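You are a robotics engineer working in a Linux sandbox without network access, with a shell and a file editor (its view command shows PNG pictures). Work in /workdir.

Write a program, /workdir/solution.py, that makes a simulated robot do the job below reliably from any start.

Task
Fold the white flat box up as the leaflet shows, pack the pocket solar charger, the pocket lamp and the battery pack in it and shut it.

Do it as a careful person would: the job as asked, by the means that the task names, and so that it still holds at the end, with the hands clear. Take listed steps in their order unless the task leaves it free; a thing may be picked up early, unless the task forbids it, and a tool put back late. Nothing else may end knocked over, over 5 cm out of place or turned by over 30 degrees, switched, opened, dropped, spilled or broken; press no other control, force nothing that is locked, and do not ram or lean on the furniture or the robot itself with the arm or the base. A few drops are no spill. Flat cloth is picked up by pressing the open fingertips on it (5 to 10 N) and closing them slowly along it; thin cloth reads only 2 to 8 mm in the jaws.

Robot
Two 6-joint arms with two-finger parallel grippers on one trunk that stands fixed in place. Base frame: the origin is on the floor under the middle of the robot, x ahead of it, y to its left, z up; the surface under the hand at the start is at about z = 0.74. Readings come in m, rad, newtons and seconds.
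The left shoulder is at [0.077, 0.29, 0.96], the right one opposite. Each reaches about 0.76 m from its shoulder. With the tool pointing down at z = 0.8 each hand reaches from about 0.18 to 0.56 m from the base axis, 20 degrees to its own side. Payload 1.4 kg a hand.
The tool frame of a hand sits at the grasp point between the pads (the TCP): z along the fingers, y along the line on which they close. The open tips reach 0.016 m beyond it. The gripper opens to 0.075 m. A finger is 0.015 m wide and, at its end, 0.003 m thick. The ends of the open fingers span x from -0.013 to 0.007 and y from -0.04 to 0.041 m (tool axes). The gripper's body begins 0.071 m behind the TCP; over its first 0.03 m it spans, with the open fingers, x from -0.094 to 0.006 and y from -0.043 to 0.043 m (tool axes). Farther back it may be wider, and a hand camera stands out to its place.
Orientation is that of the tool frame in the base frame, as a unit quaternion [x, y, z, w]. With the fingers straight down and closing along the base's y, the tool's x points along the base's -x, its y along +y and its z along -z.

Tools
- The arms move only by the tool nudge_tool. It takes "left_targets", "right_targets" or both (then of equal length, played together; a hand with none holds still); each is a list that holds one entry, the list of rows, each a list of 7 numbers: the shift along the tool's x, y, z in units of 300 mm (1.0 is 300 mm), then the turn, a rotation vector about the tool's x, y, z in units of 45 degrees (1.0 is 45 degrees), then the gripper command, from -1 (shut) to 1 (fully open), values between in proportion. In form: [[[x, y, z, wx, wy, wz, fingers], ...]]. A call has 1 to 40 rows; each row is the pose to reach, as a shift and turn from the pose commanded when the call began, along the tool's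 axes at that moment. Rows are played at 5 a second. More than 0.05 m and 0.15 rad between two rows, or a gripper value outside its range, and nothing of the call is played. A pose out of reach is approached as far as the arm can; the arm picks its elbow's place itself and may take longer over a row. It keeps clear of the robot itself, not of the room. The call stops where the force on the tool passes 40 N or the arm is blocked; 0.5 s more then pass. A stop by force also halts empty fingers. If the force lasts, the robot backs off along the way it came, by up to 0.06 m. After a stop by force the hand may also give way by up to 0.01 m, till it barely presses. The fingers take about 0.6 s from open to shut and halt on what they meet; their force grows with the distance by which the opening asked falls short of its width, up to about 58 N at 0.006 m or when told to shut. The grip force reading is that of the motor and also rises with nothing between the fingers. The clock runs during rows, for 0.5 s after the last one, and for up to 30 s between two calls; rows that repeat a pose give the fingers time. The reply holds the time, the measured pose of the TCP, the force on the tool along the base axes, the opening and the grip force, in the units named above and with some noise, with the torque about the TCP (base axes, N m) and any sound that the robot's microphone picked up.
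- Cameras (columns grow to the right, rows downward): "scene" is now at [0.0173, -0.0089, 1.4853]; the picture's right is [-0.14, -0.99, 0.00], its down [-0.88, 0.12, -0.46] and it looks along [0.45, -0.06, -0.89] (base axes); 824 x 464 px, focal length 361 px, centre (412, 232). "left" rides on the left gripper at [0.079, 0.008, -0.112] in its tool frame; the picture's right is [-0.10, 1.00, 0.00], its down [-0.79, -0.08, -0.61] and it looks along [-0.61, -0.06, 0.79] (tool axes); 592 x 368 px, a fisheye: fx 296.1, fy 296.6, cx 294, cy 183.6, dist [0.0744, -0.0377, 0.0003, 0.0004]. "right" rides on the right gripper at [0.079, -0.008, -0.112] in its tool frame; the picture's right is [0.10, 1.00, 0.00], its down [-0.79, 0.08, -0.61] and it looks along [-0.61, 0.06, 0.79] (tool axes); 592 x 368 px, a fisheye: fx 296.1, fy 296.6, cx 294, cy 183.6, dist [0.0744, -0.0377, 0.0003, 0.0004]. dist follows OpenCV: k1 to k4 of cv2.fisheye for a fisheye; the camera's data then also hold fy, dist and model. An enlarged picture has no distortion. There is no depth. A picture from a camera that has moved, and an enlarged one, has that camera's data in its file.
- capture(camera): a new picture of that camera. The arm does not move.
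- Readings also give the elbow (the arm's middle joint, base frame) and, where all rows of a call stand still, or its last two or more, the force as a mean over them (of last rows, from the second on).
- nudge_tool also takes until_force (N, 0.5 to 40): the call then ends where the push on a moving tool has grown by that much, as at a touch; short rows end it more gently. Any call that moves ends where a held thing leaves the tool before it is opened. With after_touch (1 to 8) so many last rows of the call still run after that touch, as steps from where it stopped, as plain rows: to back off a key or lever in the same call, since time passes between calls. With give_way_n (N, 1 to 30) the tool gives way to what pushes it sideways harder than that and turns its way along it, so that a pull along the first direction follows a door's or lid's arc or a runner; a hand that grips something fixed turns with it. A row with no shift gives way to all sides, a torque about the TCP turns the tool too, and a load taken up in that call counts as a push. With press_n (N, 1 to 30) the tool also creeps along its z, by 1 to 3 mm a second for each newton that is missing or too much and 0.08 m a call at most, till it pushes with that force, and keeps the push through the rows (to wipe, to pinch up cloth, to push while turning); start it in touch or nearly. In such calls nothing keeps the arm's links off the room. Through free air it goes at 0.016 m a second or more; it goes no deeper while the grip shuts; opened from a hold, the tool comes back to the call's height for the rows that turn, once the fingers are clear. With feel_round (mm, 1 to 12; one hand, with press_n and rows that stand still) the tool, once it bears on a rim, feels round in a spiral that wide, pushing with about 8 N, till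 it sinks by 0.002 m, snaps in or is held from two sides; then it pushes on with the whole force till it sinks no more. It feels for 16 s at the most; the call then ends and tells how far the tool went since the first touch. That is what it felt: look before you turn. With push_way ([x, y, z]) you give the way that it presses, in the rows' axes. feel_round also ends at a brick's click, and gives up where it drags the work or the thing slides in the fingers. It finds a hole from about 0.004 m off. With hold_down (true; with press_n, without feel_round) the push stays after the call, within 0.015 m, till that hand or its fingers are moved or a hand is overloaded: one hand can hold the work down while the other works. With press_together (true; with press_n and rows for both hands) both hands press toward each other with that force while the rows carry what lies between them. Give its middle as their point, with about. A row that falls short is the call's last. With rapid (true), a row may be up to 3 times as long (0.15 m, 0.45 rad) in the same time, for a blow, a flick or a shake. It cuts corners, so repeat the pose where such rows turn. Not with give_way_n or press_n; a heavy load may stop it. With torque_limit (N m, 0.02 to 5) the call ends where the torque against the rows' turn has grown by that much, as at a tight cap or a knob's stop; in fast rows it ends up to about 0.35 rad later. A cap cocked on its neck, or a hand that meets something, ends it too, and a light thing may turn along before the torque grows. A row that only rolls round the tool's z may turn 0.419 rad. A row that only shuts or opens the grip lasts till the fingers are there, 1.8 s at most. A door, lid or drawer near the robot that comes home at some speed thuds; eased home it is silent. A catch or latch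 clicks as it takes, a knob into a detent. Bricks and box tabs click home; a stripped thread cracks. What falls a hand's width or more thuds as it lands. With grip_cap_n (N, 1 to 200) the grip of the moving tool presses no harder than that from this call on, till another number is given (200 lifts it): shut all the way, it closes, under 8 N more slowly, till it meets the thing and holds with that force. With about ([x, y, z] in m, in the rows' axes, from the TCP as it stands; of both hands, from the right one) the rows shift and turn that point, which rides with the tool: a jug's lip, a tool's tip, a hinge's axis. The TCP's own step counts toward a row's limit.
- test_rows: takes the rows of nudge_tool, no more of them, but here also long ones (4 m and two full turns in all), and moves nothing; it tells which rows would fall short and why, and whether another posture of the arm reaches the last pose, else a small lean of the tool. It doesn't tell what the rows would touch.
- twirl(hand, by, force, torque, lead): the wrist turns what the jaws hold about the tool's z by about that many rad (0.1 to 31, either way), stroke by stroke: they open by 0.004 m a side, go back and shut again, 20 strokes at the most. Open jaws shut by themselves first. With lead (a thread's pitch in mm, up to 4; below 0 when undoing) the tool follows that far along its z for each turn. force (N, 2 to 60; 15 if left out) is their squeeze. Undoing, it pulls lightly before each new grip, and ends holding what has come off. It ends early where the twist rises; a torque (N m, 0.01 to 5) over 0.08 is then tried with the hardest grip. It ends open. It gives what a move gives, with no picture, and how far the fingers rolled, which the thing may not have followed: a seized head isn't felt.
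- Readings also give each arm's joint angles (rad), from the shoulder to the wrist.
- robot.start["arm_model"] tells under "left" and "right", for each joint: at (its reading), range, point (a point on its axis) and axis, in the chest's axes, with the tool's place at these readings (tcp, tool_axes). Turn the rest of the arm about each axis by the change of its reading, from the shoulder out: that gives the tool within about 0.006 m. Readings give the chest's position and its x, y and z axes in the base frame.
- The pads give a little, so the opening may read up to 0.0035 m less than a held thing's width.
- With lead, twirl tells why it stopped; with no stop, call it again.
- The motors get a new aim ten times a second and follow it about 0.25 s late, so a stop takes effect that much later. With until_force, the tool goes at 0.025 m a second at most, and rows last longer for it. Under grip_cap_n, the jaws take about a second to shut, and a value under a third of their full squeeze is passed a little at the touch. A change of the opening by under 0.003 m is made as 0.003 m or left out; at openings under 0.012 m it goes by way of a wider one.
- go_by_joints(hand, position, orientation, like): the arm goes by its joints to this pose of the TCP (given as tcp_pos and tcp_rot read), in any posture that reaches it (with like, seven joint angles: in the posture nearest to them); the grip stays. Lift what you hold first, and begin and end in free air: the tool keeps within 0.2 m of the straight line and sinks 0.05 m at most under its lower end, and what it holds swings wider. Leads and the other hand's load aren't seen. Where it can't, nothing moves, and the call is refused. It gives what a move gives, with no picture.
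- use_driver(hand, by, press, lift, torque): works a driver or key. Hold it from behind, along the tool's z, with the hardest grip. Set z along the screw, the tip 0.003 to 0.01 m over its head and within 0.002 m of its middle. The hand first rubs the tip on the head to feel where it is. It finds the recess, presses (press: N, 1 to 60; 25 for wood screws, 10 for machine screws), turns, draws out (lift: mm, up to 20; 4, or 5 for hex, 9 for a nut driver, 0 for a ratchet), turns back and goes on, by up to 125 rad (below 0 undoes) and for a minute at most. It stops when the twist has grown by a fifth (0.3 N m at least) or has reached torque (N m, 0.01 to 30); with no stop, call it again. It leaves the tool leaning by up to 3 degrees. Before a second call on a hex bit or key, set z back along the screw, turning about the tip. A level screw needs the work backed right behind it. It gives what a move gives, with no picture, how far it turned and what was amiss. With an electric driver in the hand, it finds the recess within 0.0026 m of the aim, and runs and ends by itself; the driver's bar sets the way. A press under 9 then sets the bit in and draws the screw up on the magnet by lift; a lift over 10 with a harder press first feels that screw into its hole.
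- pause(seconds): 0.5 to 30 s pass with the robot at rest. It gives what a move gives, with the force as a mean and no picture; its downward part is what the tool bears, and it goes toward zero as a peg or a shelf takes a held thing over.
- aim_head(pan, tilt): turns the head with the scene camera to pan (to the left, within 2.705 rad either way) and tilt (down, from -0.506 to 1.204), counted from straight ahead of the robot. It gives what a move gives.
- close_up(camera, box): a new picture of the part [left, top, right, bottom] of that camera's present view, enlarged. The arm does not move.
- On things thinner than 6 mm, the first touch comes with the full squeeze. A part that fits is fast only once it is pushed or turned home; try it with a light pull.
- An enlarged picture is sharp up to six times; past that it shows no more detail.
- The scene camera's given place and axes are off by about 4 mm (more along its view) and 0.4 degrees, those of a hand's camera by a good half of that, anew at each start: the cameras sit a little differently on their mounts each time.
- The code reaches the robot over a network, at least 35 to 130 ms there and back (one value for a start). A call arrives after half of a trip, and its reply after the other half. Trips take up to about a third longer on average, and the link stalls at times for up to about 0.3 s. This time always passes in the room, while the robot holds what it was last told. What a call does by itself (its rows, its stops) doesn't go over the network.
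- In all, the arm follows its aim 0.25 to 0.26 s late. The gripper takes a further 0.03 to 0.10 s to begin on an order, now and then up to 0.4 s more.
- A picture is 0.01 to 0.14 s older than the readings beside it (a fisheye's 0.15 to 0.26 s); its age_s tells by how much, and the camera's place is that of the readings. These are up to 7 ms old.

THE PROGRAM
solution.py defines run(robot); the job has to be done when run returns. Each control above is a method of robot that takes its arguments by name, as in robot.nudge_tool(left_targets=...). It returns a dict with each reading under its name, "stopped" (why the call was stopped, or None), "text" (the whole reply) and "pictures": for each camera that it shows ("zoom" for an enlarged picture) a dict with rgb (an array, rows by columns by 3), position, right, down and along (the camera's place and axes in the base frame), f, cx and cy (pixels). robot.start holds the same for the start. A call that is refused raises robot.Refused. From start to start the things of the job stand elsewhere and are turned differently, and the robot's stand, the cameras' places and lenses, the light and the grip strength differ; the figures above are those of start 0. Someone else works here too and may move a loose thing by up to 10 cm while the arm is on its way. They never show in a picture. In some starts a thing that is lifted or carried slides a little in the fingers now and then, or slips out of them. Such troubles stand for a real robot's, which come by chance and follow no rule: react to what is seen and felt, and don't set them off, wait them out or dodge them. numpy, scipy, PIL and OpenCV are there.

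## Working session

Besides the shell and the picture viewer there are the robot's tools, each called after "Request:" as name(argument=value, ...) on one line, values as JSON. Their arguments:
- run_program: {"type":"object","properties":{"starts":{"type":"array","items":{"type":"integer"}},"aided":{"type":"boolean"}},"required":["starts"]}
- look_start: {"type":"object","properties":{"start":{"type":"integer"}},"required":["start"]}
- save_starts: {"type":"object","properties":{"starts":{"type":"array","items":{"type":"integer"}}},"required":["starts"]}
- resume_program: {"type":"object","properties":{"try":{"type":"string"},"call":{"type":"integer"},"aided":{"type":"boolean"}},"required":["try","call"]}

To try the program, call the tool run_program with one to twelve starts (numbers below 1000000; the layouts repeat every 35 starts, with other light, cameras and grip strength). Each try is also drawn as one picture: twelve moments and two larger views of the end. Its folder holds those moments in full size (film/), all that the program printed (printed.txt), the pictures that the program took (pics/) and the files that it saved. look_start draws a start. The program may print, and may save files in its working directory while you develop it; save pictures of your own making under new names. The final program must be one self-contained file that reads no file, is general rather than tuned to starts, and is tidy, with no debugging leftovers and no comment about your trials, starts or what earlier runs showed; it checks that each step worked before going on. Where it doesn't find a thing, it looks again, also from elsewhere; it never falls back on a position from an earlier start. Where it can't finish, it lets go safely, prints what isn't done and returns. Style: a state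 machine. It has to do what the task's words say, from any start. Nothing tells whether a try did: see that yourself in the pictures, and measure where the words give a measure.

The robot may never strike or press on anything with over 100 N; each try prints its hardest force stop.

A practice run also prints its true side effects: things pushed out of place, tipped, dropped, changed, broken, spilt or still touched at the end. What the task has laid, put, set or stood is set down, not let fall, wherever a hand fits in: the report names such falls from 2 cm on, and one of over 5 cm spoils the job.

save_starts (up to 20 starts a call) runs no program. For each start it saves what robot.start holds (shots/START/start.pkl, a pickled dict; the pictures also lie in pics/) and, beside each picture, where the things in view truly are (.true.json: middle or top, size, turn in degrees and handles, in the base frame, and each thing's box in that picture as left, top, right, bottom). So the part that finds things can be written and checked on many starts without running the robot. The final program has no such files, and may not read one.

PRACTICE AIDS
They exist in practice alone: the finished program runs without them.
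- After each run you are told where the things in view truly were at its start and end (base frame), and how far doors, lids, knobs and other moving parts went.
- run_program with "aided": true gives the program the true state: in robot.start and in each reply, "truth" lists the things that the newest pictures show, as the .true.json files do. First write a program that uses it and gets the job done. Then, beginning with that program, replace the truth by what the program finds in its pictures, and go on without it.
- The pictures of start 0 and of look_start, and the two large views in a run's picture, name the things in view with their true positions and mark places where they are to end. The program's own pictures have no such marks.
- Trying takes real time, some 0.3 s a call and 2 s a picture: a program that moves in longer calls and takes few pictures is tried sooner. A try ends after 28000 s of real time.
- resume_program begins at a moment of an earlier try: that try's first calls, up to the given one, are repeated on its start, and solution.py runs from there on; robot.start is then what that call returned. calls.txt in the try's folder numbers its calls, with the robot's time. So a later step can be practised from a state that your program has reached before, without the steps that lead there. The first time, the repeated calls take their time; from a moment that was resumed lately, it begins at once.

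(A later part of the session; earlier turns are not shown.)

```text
truly, parts that move: white flat box right back ear turns from 90 (shut) to 0 (open) degrees: 0 at the start, -17.5 to 151.9 on the way, 89.8 at the end; white flat box right lid wing turns from 90 (shut) to 0 (open) degrees: 0 at the start, 0 to 103.1 on the way, 87.6 at the end; white flat box right side turns from 90 (shut) to 0 (open) degrees: 0 at the start, -1 to 142.4 on the way, 89.5 at the end; white flat box right front ear turns from 90 (shut) to 0 (open) degrees: -0 at the start, -17.6 to 151.7 on the way, 89.6 at the end; white flat box back wall turns from 90 (shut) to 0 (open) degrees: -0 at the start, -3.2 to 90.6 on the way, 87.6 at the end; white flat box lid turns from 90 (shut) to 0 (open) degrees: -0 at the start, -5 to 94 on the way, 94 at the end; white flat box lid flap turns from 90 (shut) to 0 (open) degrees: 0 at the start, 0 to 138.3 on the way, 85.6 at the end; white flat box front wall turns from 90 (shut) to 0 (open) degrees: -0 at the start, -0 to 91.2 on the way, 89.3 at the end
Sr42:l(560,-560) Sr53:b(460,-560) Sr30:s(480,-640) Hr(444,-128,168) rs/l6 [rs82 rfe-4 rbe-5] ls/r12 [ls85 lfe-11 lbe-10] Hr(432,-140,-149) re/l11 [rfe89 rbe88] Hr(412,-122,121) le/r14 [lfe89 lbe88] li/r6 [fw89 wt55/91 iw87] rw/l20 [rw55] Hr(433,-120,74) lw/l14 [lw54] f/l20 [fl79] sc/r20 l/r20 bp/r20 l/l6 [bw90 lid69 fl73] l/l6 [bw90 lid92 fl88] wh/r20 [bw90 lid92 fl88] The box is folded, packed and shut.
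t1033

start 255: the program ran to its end; ended at 1110 s after 528 calls; force stops 0; side effects: none; picture: runs/186_start255/film.png
truly, at the start (base frame, m): white flat box middle [0.401, -0.139, 0.741], turned 122.0 degrees; pocket solar charger middle [0.273, 0.037, 0.748], turned -132.0 degrees; white flat box inside top [0.4, -0.14, 0.743], turned 122.0 degrees; pocket lamp middle [0.422, 0.102, 0.749], turned 75.0 degrees; battery pack middle [0.606, 0.047, 0.749], turned -133.0 degrees; white flat box back wall middle [0.334, -0.181, 0.741], turned to -0.0 degrees (shut 90.0, open 0.0); white flat box right back ear middle [0.272, -0.079, 0.741], turned to 0.0 degrees (shut 90.0, open 0.0); white flat box lid middle [0.271, -0.219, 0.741], turned to -0.0 degrees (shut 90.0, open 0.0); white flat box right side middle [0.339, -0.038, 0.741], turned to 0.0 degrees (shut 90.0, open 0.0); white flat box right lid wing middle [0.212, -0.129, 0.741], turned to 0.0 degrees (shut 90.0, open 0.0); white flat box lid flap middle [0.211, -0.256, 0.741], turned to 0.0 degrees (shut 90.0, open 0.0); white flat box front wall middle [0.469, -0.098, 0.741], turned to -0.0 degrees (shut 90.0, open 0.0); white flat box right front ear middle [0.409, 0.005, 0.741], turned to -0.0 degrees (shut 90.0, open 0.0); white flat box left back ear middle [0.396, -0.282, 0.741], turned to 0.0 degrees (shut 90.0, open 0.0); white flat box left lid wing middle [0.325, -0.313, 0.741], turned to 0.0 degrees (shut 90.0, open 0.0); white flat box wall top middle [0.491, -0.084, 0.741], turned to -0.0 degrees (shut 90.0, open 0.0)
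truly, at the end (base frame, m): white flat box middle [0.369, -0.063, 0.741], turned -162.0 degrees; white flat box inside top [0.37, -0.065, 0.743], turned -162.0 degrees; battery pack middle [0.421, -0.049, 0.752], turned -163.0 degrees; white flat box right back ear middle [0.318, -0.136, 0.764], turned to 89.6 degrees (shut 90.0, open 0.0); white flat box right lid wing middle [0.283, -0.096, 0.77], turned to 87.5 degrees (shut 90.0, open 0.0); box leaflet middle [0.632, -0.535, 0.873], turned -85.0 degrees; white flat box right side middle [0.277, -0.093, 0.764], turned to 89.3 degrees (shut 90.0, open 0.0); white flat box back wall middle [0.387, -0.118, 0.764], turned to 87.3 degrees (shut 90.0, open 0.0); red plug middle [0.277, -0.832, 0.746], turned 0.0 degrees; white flat box lid middle [0.372, -0.07, 0.786], turned to 93.3 degrees (shut 90.0, open 0.0)
truly, parts that move: white flat box back wall turns from 90 (shut) to 0 (open) degrees: -0 at the start, -3.7 to 90.6 on the way, 87.3 at the end; white flat box right back ear turns from 90 (shut) to 0 (open) degrees: 0 at the start, -21 to 151.8 on the way, 89.6 at the end; white flat box lid turns from 90 (shut) to 0 (open) degrees: -0 at the start, -4.2 to 93.3 on the way, 93.3 at the end; white flat box right side turns from 90 (shut) to 0 (open) degrees: 0 at the start, -0.7 to 143.7 on the way, 89.3 at the end; white flat box right lid wing turns from 90 (shut) to 0 (open) degrees: 0 at the start, 0 to 100.7 on the way, 87.5 at the end; white flat box lid flap turns from 90 (shut) to 0 (open) degrees: 0 at the start, 0 to 138.1 on the way, 86.3 at the end; white flat box front wall turns from 90 (shut) to 0 (open) degrees: -0 at the start, -0.8 to 90.7 on the way, 89.3 at the end; white flat box right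 front ear turns from 90 (shut) to 0 (open) degrees: -0 at the start, -21 to 151.1 on the way, 89.6 at the end
Sl42:b(580,100) #75 While in 'shift': the battery pack seems to have been moved.
Sl53:b(580,100) Hr(449,-162,-178) ls/r11 [ls84 lfe-8 lbe-8] Sr0:s(280,-420) Hl(398,-159,131) rs/l10 [rs82 rfe-7 rbe-6] le/r5 [lfe88 lbe88] Hr(430,-117,-147) re/l11 [rfe90 rbe87] Hr(371,-118,-78) li/l6 [fw89 wt94 iw91] f/r14 [fl78] Hr(330,-66,-28) rw/r19 [rw55] lw/l12 [lw55] sc/r20 #385 While in 'pack': the solar charger has slipped from the fingers.
sc/r16 #402 While in 'pack': the solar charger has slipped from the fingers.
sc/r13 l/l20 bp/l20 Hr(376,-66,-70) l/r6 [bw90 lid69 fl73] l/r6 [bw90 lid92 fl88] wh/r20 [bw90 lid92 fl88] The box is folded, packed and shut.
t1110
```

```bash
cd /workdir; wc -l parts/*.py; cd runs/186_start253; ls; sed -E 's/ w([0-9]+)\.[0-9]/ w\1/g' trace.txt | cut -c1-170 | tail -120
```

```text
   382 parts/10_base.py
    80 parts/15_box.py
   389 parts/20_skills.py
   131 parts/25_play.py
   202 parts/28_view.py
    74 parts/29_room.py
   328 parts/30_plan.py
   316 parts/40_see.py
   360 parts/50_job.py
  2262 total
calls.txt
ck
film
film.png
log.pkl
pics
printed.txt
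solution.py
trace.txt
  16 #509 l(-14 114 54) F(1 -0 0) w0 r(-0 -70 74) F(-2 -3 -1) w62 bw 91 rw 86 lid 48 fl 78 lw 34 box(-4 0 -7|0)
  17 #511 l(-45 134 128) F(-0 0 0) w0 r(-5 -71 61) F(-1 -0 -4) w62 lid 61 lw 28 box(-4 0 -7|0)
  18 #513 r(-5 -71 60) F(-1 -1 -3) w62  box(-4 0 -7|0)
  19 #515  rbe 87 bw 50 rw 56 lid 34 lw 35 box(-5 -0 -8|0)
  agree #516 0.83
  agree #518 0.83
  agree #520 0.83
  agree #523 0.80
  agree #526 0.84
  agree #529 0.85
  seen #529 [382.5 100.  -71.2] bw51 lid36 fl74/78 box(-5 0 1|0) s(5 -50 -0) l(4 8 2) b(4 60 -2)
== l/r6 #529 t1086 [382.5 100.  -71.2] 1
  agree #535 0.83
  0 #535 l(-40 94 50) F(-0 -0 -1) w30 r(120 -51 104) F(-0 -0 0) w0 lbe 87 box(-5 0 1|0)
  1 #536 l(-18 97 33) F(0 -1 -10) w1 r(120 -51 104) F(-0 0 0) w0  box(-4 1 1|0)
  2 #537 l(-18 97 33) F(-0 -1 -8) w1 r(42 -51 109) F(-1 1 -1) w0 bw 71 lid 40 box(-4 1 1|0)
  3 #538 l(-18 97 33) F(0 -0 -10) w1 r(30 -79 111) F(-1 -3 0) w61 lid 44 box(-4 1 1|0)
  4 #540 l(-18 97 33) F(1 -1 -9) w1 r(16 -81 101) F(-1 -1 -1) w61 lid 46 box(-4 1 1|0)
  5 #541 l(-53 119 75) F(0 -1 1) w24 r(23 -84 99) F(-0 0 -0) w61 bw 75 box(-5 -2 1|0)
  6 #542 l(-53 125 80) F(0 1 -0) w0 r(23 -84 99) F(-0 0 -1) w61  box(-5 -2 1|0)
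  7 #545 l(14 123 97) F(0 -2 -0) w0 r(23 -85 99) F(-0 1 -0) w61 bw 72 lw 25 box(-5 -1 -2|0)
  8 #546 l(16 95 95) F(0 -7 -0) w0 r(25 -61 99) F(-1 4 -2) w62 bw 70 rw 79 fl 75 lw 35 box(-8 6 -4|0)
  9 #547 l(6 94 84) F(4 -6 1) w0 r(19 -59 92) F(-5 7 -6) w62 rw 86 lid 57 fl 70 box(-8 6 -4|0)
  10 #548 l(2 93 77) F(1 -6 0) w0 r(15 -59 89) F(-3 5 -6) w62 rbe 97 lid 60 fl 73 box(-8 6 -4|0)
  11 #549 l(2 91 74) F(3 -4 -3) w0 r(14 -58 87) F(-4 8 -8) w62 rbe 100 rw 89 fl 77 box(-8 6 -4|0)
  12 #550 l(1 89 69) F(4 -3 -3) w0 r(15 -58 86) F(-4 11 -11) w62 rw 92 fl 82 box(-8 6 -4|0)
  13 #551 l(-2 113 63) F(-0 -1 2) w0 r(8 -62 83) F(-3 -0 -5) w62 rbe 113 rs 91 bw 72 fl 79 box(-8 6 -4|0)
  14 #553 l(-39 131 128) F(-0 -0 0) w0 r(-2 -70 55) F(-1 -2 -4) w62 rbe 89 bw 85 rw 89 lid 71 lw 18 box(-6 6 -5|0)
  15 #555 r(-2 -71 55) F(-1 -0 -4) w62  box(-6 6 -5|0)
  16 #557  bw 51 rw 56 lid 41 lw 33 box(-7 6 -6|0)
  agree #558 0.80
  agree #560 0.78
  agree #563 0.80
  agree #566 0.74
  agree #569 0.79
  agree #572 0.79
  seen #572 [385.  111.  -76.5] bw51 lid36/41 fl74/78 box(3 0 -1|0) s(5 -50 -0) l(4 8 2) b(4 60 -2)
== l/r6 #572 t1187 [385.  111.  -76.5] 1
  agree #578 0.78
  0 #578 l(-39 94 50) F(0 -1 -0) w29 r(121 -50 104) F(0 -1 -0) w0  box(3 0 -1|0)
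  1 #579 l(-17 99 37) F(0 -2 -8) w1 r(120 -50 104) F(-0 1 0) w0  box(5 3 0|0)
  2 #580 l(-17 99 37) F(-1 0 -8) w1 r(43 -53 112) F(-1 1 -0) w0 lid 47 box(5 3 0|0)
  3 #581 l(-17 99 37) F(0 0 -9) w1 r(31 -80 112) F(0 -3 -0) w61 lid 52 box(5 3 0|0)
  4 #583 l(-17 99 37) F(1 -0 -9) w1 r(17 -85 97) F(-1 -0 -0) w61 lid 56 box(5 3 0|0)
  5 #584 l(-50 118 80) F(0 -1 0) w24 r(24 -86 98) F(-0 1 0) w61 bw 73 box(5 3 0|0)
  6 #585 l(-50 124 84) F(-0 1 1) w0 r(24 -86 98) F(1 0 0) w61  box(5 3 0|0)
  7 #588 l(13 122 96) F(0 -2 -2) w0 r(24 -86 98) F(-1 -0 0) w61 bw 69 lid 59 lw 40 box(4 3 0|0)
  8 #589 l(11 91 90) F(-0 -6 -0) w0 r(26 -62 97) F(0 4 -2) w61 bw 65 rw 67 lid 64 lw 45 box(5 8 -2|0)
  9 #590 l(3 90 82) F(1 -5 -2) w0 r(20 -62 92) F(-1 5 -2) w61 rw 64 lid 70 fl 72 box(5 7 -2|0)
  10 #591 l(-2 89 74) F(-0 -5 2) w0 r(15 -62 87) F(-2 6 -4) w62 rw 61 lid 75 fl 70 box(5 7 -2|0)
  11 #592 l(-8 89 64) F(2 -3 0) w0 r(9 -63 81) F(-1 4 -5) w61 rw 54 lid 81 fl 64 box(5 7 -3|0)
  12 #593 l(-10 88 58) F(2 -3 1) w0 r(6 -64 77) F(-2 5 -6) w61 rw 49 lid 85 fl 60 lw 42 box(6 8 -3|0)
  13 #594 l(-8 113 59) F(1 -1 -0) w0 r(-5 -79 69) F(-1 -1 -2) w61 rw 41 fl 63 lw 34 box(6 7 -3|0)
  14 #596 l(-45 130 128) F(1 1 0) w0 r(-5 -81 66) F(-3 1 -8) w61 bw 68 rw 37 lid 88 lw 30 box(6 8 -3|0)
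  15 #598 r(-5 -81 65) F(-1 1 -7) w61  box(6 8 -3|0)
  16 #600  bw 52 rw 45 lid 53 lw 33 box(6 8 -3|0)
  agree #601 0.72
  agree #603 0.71
  agree #606 0.72
  agree #609 0.69
  agree #612 0.72
  agree #615 0.72
TROUBLE #615 the box is not to be seen
== recover #615
  agree #616 0.74
  agree #618 0.72
  agree #621 0.71
  agree #624 0.68
  agree #627 0.72
  agree #630 0.71
TROUBLE #630 the box is not to be seen
== recover #630
  agree #631 0.73
  agree #633 0.72
  agree #636 0.71
  agree #639 0.70
  agree #642 0.73
  agree #645 0.71
TROUBLE #645 the box is not to be seen
== recover #645
  agree #646 0.72
  agree #648 0.71
  agree #651 0.73
  agree #654 0.69
  agree #657 0.74
  agree #660 0.72
TROUBLE #660 the box is not to be seen
== recover #660
  agree #661 0.71
  agree #663 0.72
  agree #666 0.71
  agree #669 0.68
  agree #672 0.75
  agree #675 0.71
TROUBLE #675 the box is not to be seen
== recover #675
  agree #676 0.72
  agree #678 0.74
  agree #681 0.72
  agree #684 0.67
  agree #687 0.72
  agree #690 0.72
TROUBLE #690 the box is not to be seen
== recover #690
  agree #691 0.73
  agree #693 0.71
  agree #696 0.73
  agree #699 0.69
  agree #702 0.73
  agree #705 0.72
TROUBLE #705 the box is not to be seen
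== recover #705
  agree #706 0.73
  agree #708 0.71
  agree #711 0.73
  agree #714 0.69
  agree #717 0.73
  agree #720 0.72
TROUBLE #720 the box is not to be seen
== recover #720
```

```bash
cd /workdir; cat parts/50_job.py
```

```text
# ---------------------------------------------------------------------------------------------------- the steps

class Fold:
    """A step of the leaflet: the angles that it should leave, the least that will do, and what else it may leave."""

    item = None

    def __init__(self, name, result, least, skills, state=lambda angles: None, mishaps=()):
        self.name, self.result, self.least, self.state, self.mishaps = name, result, least, state, mishaps
        self.variants = functools.lru_cache(None)(lambda state: tasks_of(skills(state)))
        self.tries, self.played_out = 0, False

    def done(self, eyes):
        return all(eyes.angles[panel] >= angle for panel, angle in self.least.items())

    def tasks(self, planner):
        return self.variants(self.state(planner.eyes.angles))

    def outcomes(self, angles):
        """The shapes that the box may have after a try, and the angles that are then to be measured."""
        return [{**angles, **change} for change in (self.result, {}, *self.mishaps)], list(self.least)


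class Lock(Fold):
    """A fold that is done once its tabs have clicked and the wall stays up."""

    def done(self, eyes):
        return eyes.hands.clicked and eyes.angles["front wall"] >= self.least["front wall"]


class Shut(Fold):
    """The last fold. Its shapes are told apart as wholes, and only a tuck that is played out can finish it."""

    def done(self, eyes):
        return super().done(eyes) and self.played_out

    def outcomes(self, angles):
        shapes, _ = super().outcomes(angles)
        return shapes if self.state(angles) == "wings in" else shapes[1:], []


class Pair(Fold):
    """A fold of two panels. If no place for the box serves, the holder may lean more and they may go one at a time."""

    def tasks(self, planner):
        both = self.state(planner.eyes.angles)
        states = itertools.product(dict.fromkeys([both, *zip(both)]), (28, 42)) if planner.cornered else [(both, 28)]
        return [task for state in states for task in self.variants(state)]


class Pack:
    """The step of laying one thing in the tray. One that has only fallen in is taken again and laid, if it can be."""

    def __init__(self, item):
        self.name, self.item, self.tries, self.laid = "pack the " + item, item, 0, False
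        self.slot = Frame(4, ITEMS[item].slot, 0)
        self.lays = [Task(within(self.slot, lift.grip.take), lift.worker, lift.grip) for lift in lifts(item)]

    def done(self, eyes):
        return self.laid and eyes.in_tray(eyes.items[self.item])

    def take_for(self, lay, takes):
        """The easiest grip with the same hand at the same slant."""
        alike = [(ease, take) for ease, take in takes
                 if take.worker == lay.worker and take.grip.slant() == lay.grip.slant()]
        return max(alike, key=lambda rated: rated[0])[1] if alike else None

    def tasks(self, planner):
        takes = planner.takes(self.item, lifts(self.item))
        easy = [(ease, take) for ease, take in takes if ease > 1.5 * planner.GOOD and not planner.cornered]
        return [lay for lay in self.lays if self.take_for(lay, easy or takes)] or self.lays


def side_step(side):
    wall, *ears = (SIDES[side] + part for part in (" side", " front ear", " back ear"))

    def skills(flat):
        return [on_side(side, fold_side(heading, tilt, holder, flat))
                for heading, holder in ((0, 0), (0, 90), (180, 90), (180, 180)) for tilt in (12, 24, 36)]

    return Fold("fold up the " + wall, {wall: 82, **dict.fromkeys(ears, -12)}, {wall: 71, **dict.fromkeys(ears, -45)},
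                skills, lambda angles: angles[wall] < 14, [{wall: 25}])


def ears_step(side):
    ears = {-1: SIDES[side] + " front ear", 1: SIDES[side] + " back ear"}

    def skills(state):
        holds = [grip_on_side(1, wall_grip(u, -97, tool(heading, state[1]), CARD)) for u, heading in ((25, 0), (-25, 180))]
        return [on_side(side, fold_ears(hold, dict(state[0]), tilt)) for hold in holds for tilt in (10, 18, 26)]

    def starts(angles):
        return tuple((end, round(angles[ear], -1)) for end, ear in ears.items() if angles[ear] < 74)

    return Pair("turn in the %s ears" % SIDES[side], dict.fromkeys(ears.values(), 88), dict.fromkeys(ears.values(), 74),
                skills, starts, [{ear: 88} for ear in ears.values()])


def front_step():
    def skills(state):
        return [on_side(side, roll_front(*state, wall_grip(20, -97, tool(0, 28), CARD), tilt, tool(*press)))
                for side in SIDES for tilt in (-5, 8, 20) for press in ((-90, 5), (90, 5), (-90, 14))]

    def state(angles):
        wall, bend = angles["front wall"], angles["wall top"] + angles["inner wall"]
        return (0, 0) if wall + bend < 18 else (4 * round(wall / 4), 6 * round(bend / 6))

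    def front(*angles):
        return dict(zip(("front wall", "wall top", "inner wall"), angles))

    locked = {**front(89, 88, 91), **{name + part: 89 for name in SIDES.values() for part in (" side", " front ear")}}
    return Lock("roll the front wall over and lock it", locked, front(80, 45, 45), skills, state,
                [front(*angles) for angles in ((51, 51, 62), (45, 0, 0), (52, 50, 12), (89, 6, 136), (20, 5, 35))])


def wing_step(side):
    def skills(_):
        return [on_side(side, fold_edge(wall_grip(-53, -60, tool(*holder), DOUBLE_WALL), Frame(165, -92, 0), 102, *worker))
                for holder in itertools.product((90, -90), (5, 28)) for worker in itertools.product((0, 180), (5, 20, 35))]

    wing = SIDES[side] + " wing"
    return Fold("bend up the " + wing, {wing: 55}, {wing: 40}, skills)


def flap_step():
    def skills(_):
        return [fold_edge(wall_grip(-53, v, tool(*holder), DOUBLE_WALL), Frame(204.6, 0, 90), 140, *worker)
                for v in (-60, 60) for holder in itertools.product((90, -90), (5, 28))
                for worker in itertools.product((0, 180), (5, 20, 35))]

    return Fold("bend up the flap", {"flap": 78}, {"flap": 62}, skills)


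def lid_steps():
    def skills(state):
        if state == "wings in":
            variants = [tuck_flap(ry(lean) @ tool(-90, tilt), ry(-front_lean) @ tool(-90, front_tilt))
                        for lean, tilt, front_lean, front_tilt in itertools.product((18, 36), (10, 28), (48, 38), (-8, 6))]
        else:
            variants = [raise_lid(*state, tilt, plate_lean)
                        + to_follow(tuck_flap(ry(36) @ tool(-90, 28), ry(-48) @ tool(-90, front_tilt)))
                        for tilt, front_tilt, plate_lean in itertools.product((20, 28, 35), (-8, 6), (42, 48))]
        return [on_side(side, beats) for side in SIDES for beats in variants]

    def presses(_):
        return [press_front(v, tool(heading)) for v in (0, -50, 50) for heading in (0, 45, 135, 180, -135, -45)]

    def state(angles):
        raised = angles["back wall"] + angles["lid"]
        if raised < 14:
            return "open", 2 * round(angles["flap"] / 2) if angles["flap"] > 60 else 78
        return ("half raised", 0) if raised < 55 else ("raised", 0) if raised < 130 else "wings in"

    def lid(back, top, wings, flap):
        return {"back wall": back, "lid": top, "left wing": wings, "right wing": wings, "flap": flap}

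    flap_out = (90, 82, 87, 50), (90, 75, 87, 66), (90, 69, 87, 73), (84, 68, 87, 54), (84, 58, 86, 75), (88, 49, 85, 75)
    wings_out = (73, 31, 50, 76), (51, 36, 61, 74), (60, 10, 55, 76), (42, 12, 55, 76), (22, 0, 55, 78)
    shut, mishaps = lid(90, 92, 87, 88), [lid(*angles) for angles in flap_out + wings_out]
    return [Shut(name, shut, {"back wall": 88, "lid": 88}, how, state, mishaps)
            for name, how in (("shut the lid", skills), ("press the front wall home", presses))]


def make_stages():
    """The leaflet's order. The steps within a stage may come in any order."""
    return [[side_step(side) for side in SIDES], [ears_step(side) for side in SIDES], [front_step()],
            [wing_step(side) for side in SIDES] + [flap_step()], [Pack(item) for item in ITEMS],
            *([step] for step in lid_steps())]


# ---------------------------------------------------------------------------------------------------- the job

class Job:
    """The state machine. Each state does one thing and returns the next state."""

    MOST_TRIES, MOST_TROUBLES, MOST_MOVES = 7, 30, 70
    CARRY = 84

    def __init__(self, robot):
        self.hands = Hands(robot)
        self.eyes, self.planner, self.stages = Eyes(self.hands), None, make_stages()
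        self.calibrations = {h: Calibration(arm, robot.start["pictures"][h]) for h, arm in self.hands.arms.items()}
        self.first_look = robot.start["pictures"]["scene"], self.hands.figures()
        self.uncalibrated = list(HANDS)
        self.step = self.task = self.path = self.item = self.target = None
        self.expected, self.troubles, self.moves = None, 0, 0

    def run(self):
        state = self.survey
        while state:
            try:
                state = state()
            except Trouble as trouble:
                print("While in '%s': %s." % (state.__name__, trouble))
                self.troubles += 1
                if self.task:
                    self.task.failures += 1
                state = None if state == self.give_up else self.recover
        undone = [step.name for stage in self.stages for step in stage if not (self.planner and step.done(self.eyes))]
        print("Not done: %s." % "; ".join(undone) if undone else "The box is folded, packed and shut.")

    def survey(self):
        hands, eyes = self.hands, self.eyes
        hands.park("left")
        hands.stand_aside("right")
        eyes.find_blank()
        eyes.find_items(list(ITEMS))
        sights = [eyes.sight(eyes.capture(eyes.GAZES[0])), eyes.sight(*self.first_look)]
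        hands.park()
        hands.room = eyes.room = Room([eyes.sight(eyes.capture(eyes.GAZES[0])), *sights], eyes.loose())
        self.planner = Planner(hands.arms, eyes)
        return self.calibrate

    def calibrate(self):
        """One hand looks at the flat blank from many sides, to learn where its readings are wrong."""
        hands, hand, box = self.hands, self.uncalibrated[0], self.eyes.box
        calibration = self.calibrations[hand]
        calibration.forget()
        for way in calibration.poses(box, hands.room, hands.arms[OTHER[hand]].figure()):
            hands.go(hand, way)
            hands.move({hand: [Way(), Way()]})
            calibration.add(hands.call("capture", camera=hand)["pictures"][hand], box)
        following = self.inspect()
        if abs(self.eyes.box.outer(RIM) - box.outer(RIM)).max() > 8:
            raise Trouble("the box has moved")
        if len(calibration.sightings) < 5:
            raise Trouble("the %s hand saw too little of the box" % hand)
        self.uncalibrated.pop(0)
        return following if self.uncalibrated else self.choose

    def inspect(self):
        """Draw the hands back, and see how the box is folded and where everything lies."""
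        eyes, self.task = self.eyes, None
        self.hands.park()
        guesses, free = self.expected or ([eyes.angles], [])
        sight = eyes.find_box(guesses, free)
        self.expected = None
        if eyes.angles["back wall"] < 14:
            missing = eyes.spot(sight, ITEMS, 0.8)
            if missing:
                eyes.find_items(missing)
                self.hands.park()
        return self.calibrate if self.uncalibrated else self.choose

    def choose(self):
        """Take the next step where the box lies. Else haul the box first, and before either move things out of the way."""
        eyes, planner = self.eyes, self.planner
        while all(step.done(eyes) and not step.item for step in self.stages[0]):
            eyes.angles.update(*[step.result for step in self.stages.pop(0) if isinstance(step, Lock)])
        stages = [steps for steps in ([step for step in stage if not step.done(eyes)] for stage in self.stages) if steps]
        self.moves += 1
        if not stages:
            return None
        if self.moves > self.MOST_MOVES or any(step.tries >= self.MOST_TRIES for step in stages[0]):
            return self.give_up
        doable = [step for step in stages[0] if not step.item or planner.takes(step.item, lifts(step.item))]
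        for step in stages[0]:
            if step.item and eyes.in_tray(eyes.items[step.item]):
                if step not in doable or step.tries > 3:
                    step.laid = True
                    return self.choose
                doable = [step]
                break
        for name in planner.far_things() + ([] if doable else [step.item for step in stages[0]]):
            if self.plan_shift(name, [], []):
                return self.shift
        options = [(step, task) for step in doable for task in [planner.pick(step.tasks(planner), eyes.box)] if task]
        if options:
            self.step, task = min(options, key=lambda option: len(planner.touched(option[1], eyes.box)))
            legs, tasks = [], [task] + [task for _, task in options]
        else:
            for step in [] if doable else stages[0]:
                step.tries += 2
            stages[0] = doable or stages[0]
            legs, tasks = planner.hauls([[step.tasks(planner) for step in stage] for stage in stages])
        for name in planner.in_the_way(legs, tasks):
            if name not in planner.stuck:
                return self.shift if self.plan_shift(name, legs, tasks) else self.choose
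        if legs:
            self.task, self.path = legs[0]
            return self.haul
        self.task = tasks[0]
        self.step.tries += 1
        return self.pack if self.step.item else self.fold

    def plan_shift(self, name, legs, tasks):
        found = name not in self.planner.stuck and self.planner.shift(name, legs, tasks)
        if found:
            self.item, (self.task, self.target) = name, found
        return found

    def fold(self):
        self.hands.clicked = self.step.played_out = False
        self.expected = self.step.outcomes(self.eyes.angles)
        self.hands.play(within(self.eyes.box, self.task.beats), self.task.worker, self.eyes.confirm_box)
        self.step.played_out = True
        return self.inspect

    def haul(self):
        hands, eyes, hand, grip = self.hands, self.eyes, self.task.worker, self.task.grip
        hands.play(within(eyes.box, grip.take), hand, eyes.confirm_box)
        hands.move({hand: [Frame(*pose).ways([grip.carry])[0] for pose in fine_path(self.path)]})
        eyes.box_lies_at(Frame(*self.path[-1]))
        hands.play(within(eyes.box, grip.let), hand)
        self.planner.stuck.clear()
        return self.inspect

    def shift(self):
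        self.carry(self.item, self.task, self.task.grip, self.target, lambda: None)
        self.planner.stuck.clear()
        return self.inspect

    def pack(self):
        step, box = self.step, self.eyes.box
        take = step.take_for(self.task, self.planner.takes(step.item, lifts(step.item)))
        slot = Frame(*box.outer(step.slot.origin)[:2], box.pose[2])
        step.laid = False
        self.carry(step.item, take, self.task.grip, slot, self.eyes.confirm_box)
        step.laid = True
        self.planner.stuck.clear()
        return self.inspect

    def carry(self, name, take, grip, target, check):
        """Take a thing and, if the check passes, set it down at the target, with the grip as it is to be there."""
        hands, hand, (hover, seize) = self.hands, take.worker, take.grip.take
        hands.play(within(self.eyes.items[name], [hover]), hand)
        origin = self.eyes.confirm_item(name, self.calibrations[hand])
        hands.play(within(origin, [Beat(hover.ways[0][-1:]), seize]), hand)
        start, end = (way._replace(p=way.p * (1, 1, 0) + up(self.CARRY))
                      for way in origin.ways([take.grip.carry]) + target.ways([grip.carry]))
        try:
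            hands.move({hand: [start]})
            hands.move({hand: hands.route(hand, end, self.CARRY)})
            hands.settle([hand])
            if hands.arms[hand].width < seize.jaws[0]:
                raise Trouble("the %s has slipped from the fingers" % name)
            check()
        except Trouble:
            if hands.arms[hand].width >= seize.jaws[0]:
                hands.move({hand: hands.route(hand, start, self.CARRY)})
                hands.play(within(origin, take.grip.let), hand)
            raise
        self.eyes.items[name] = target
        hands.play(within(target, grip.let), hand)

    def recover(self):
        if self.troubles > self.MOST_TROUBLES:
            return self.give_up
        self.hands.let_go()
        return self.inspect if self.planner else self.survey

    def give_up(self):
        self.hands.let_go()
        self.hands.park()


def run(robot):
    Job(robot).run()
```

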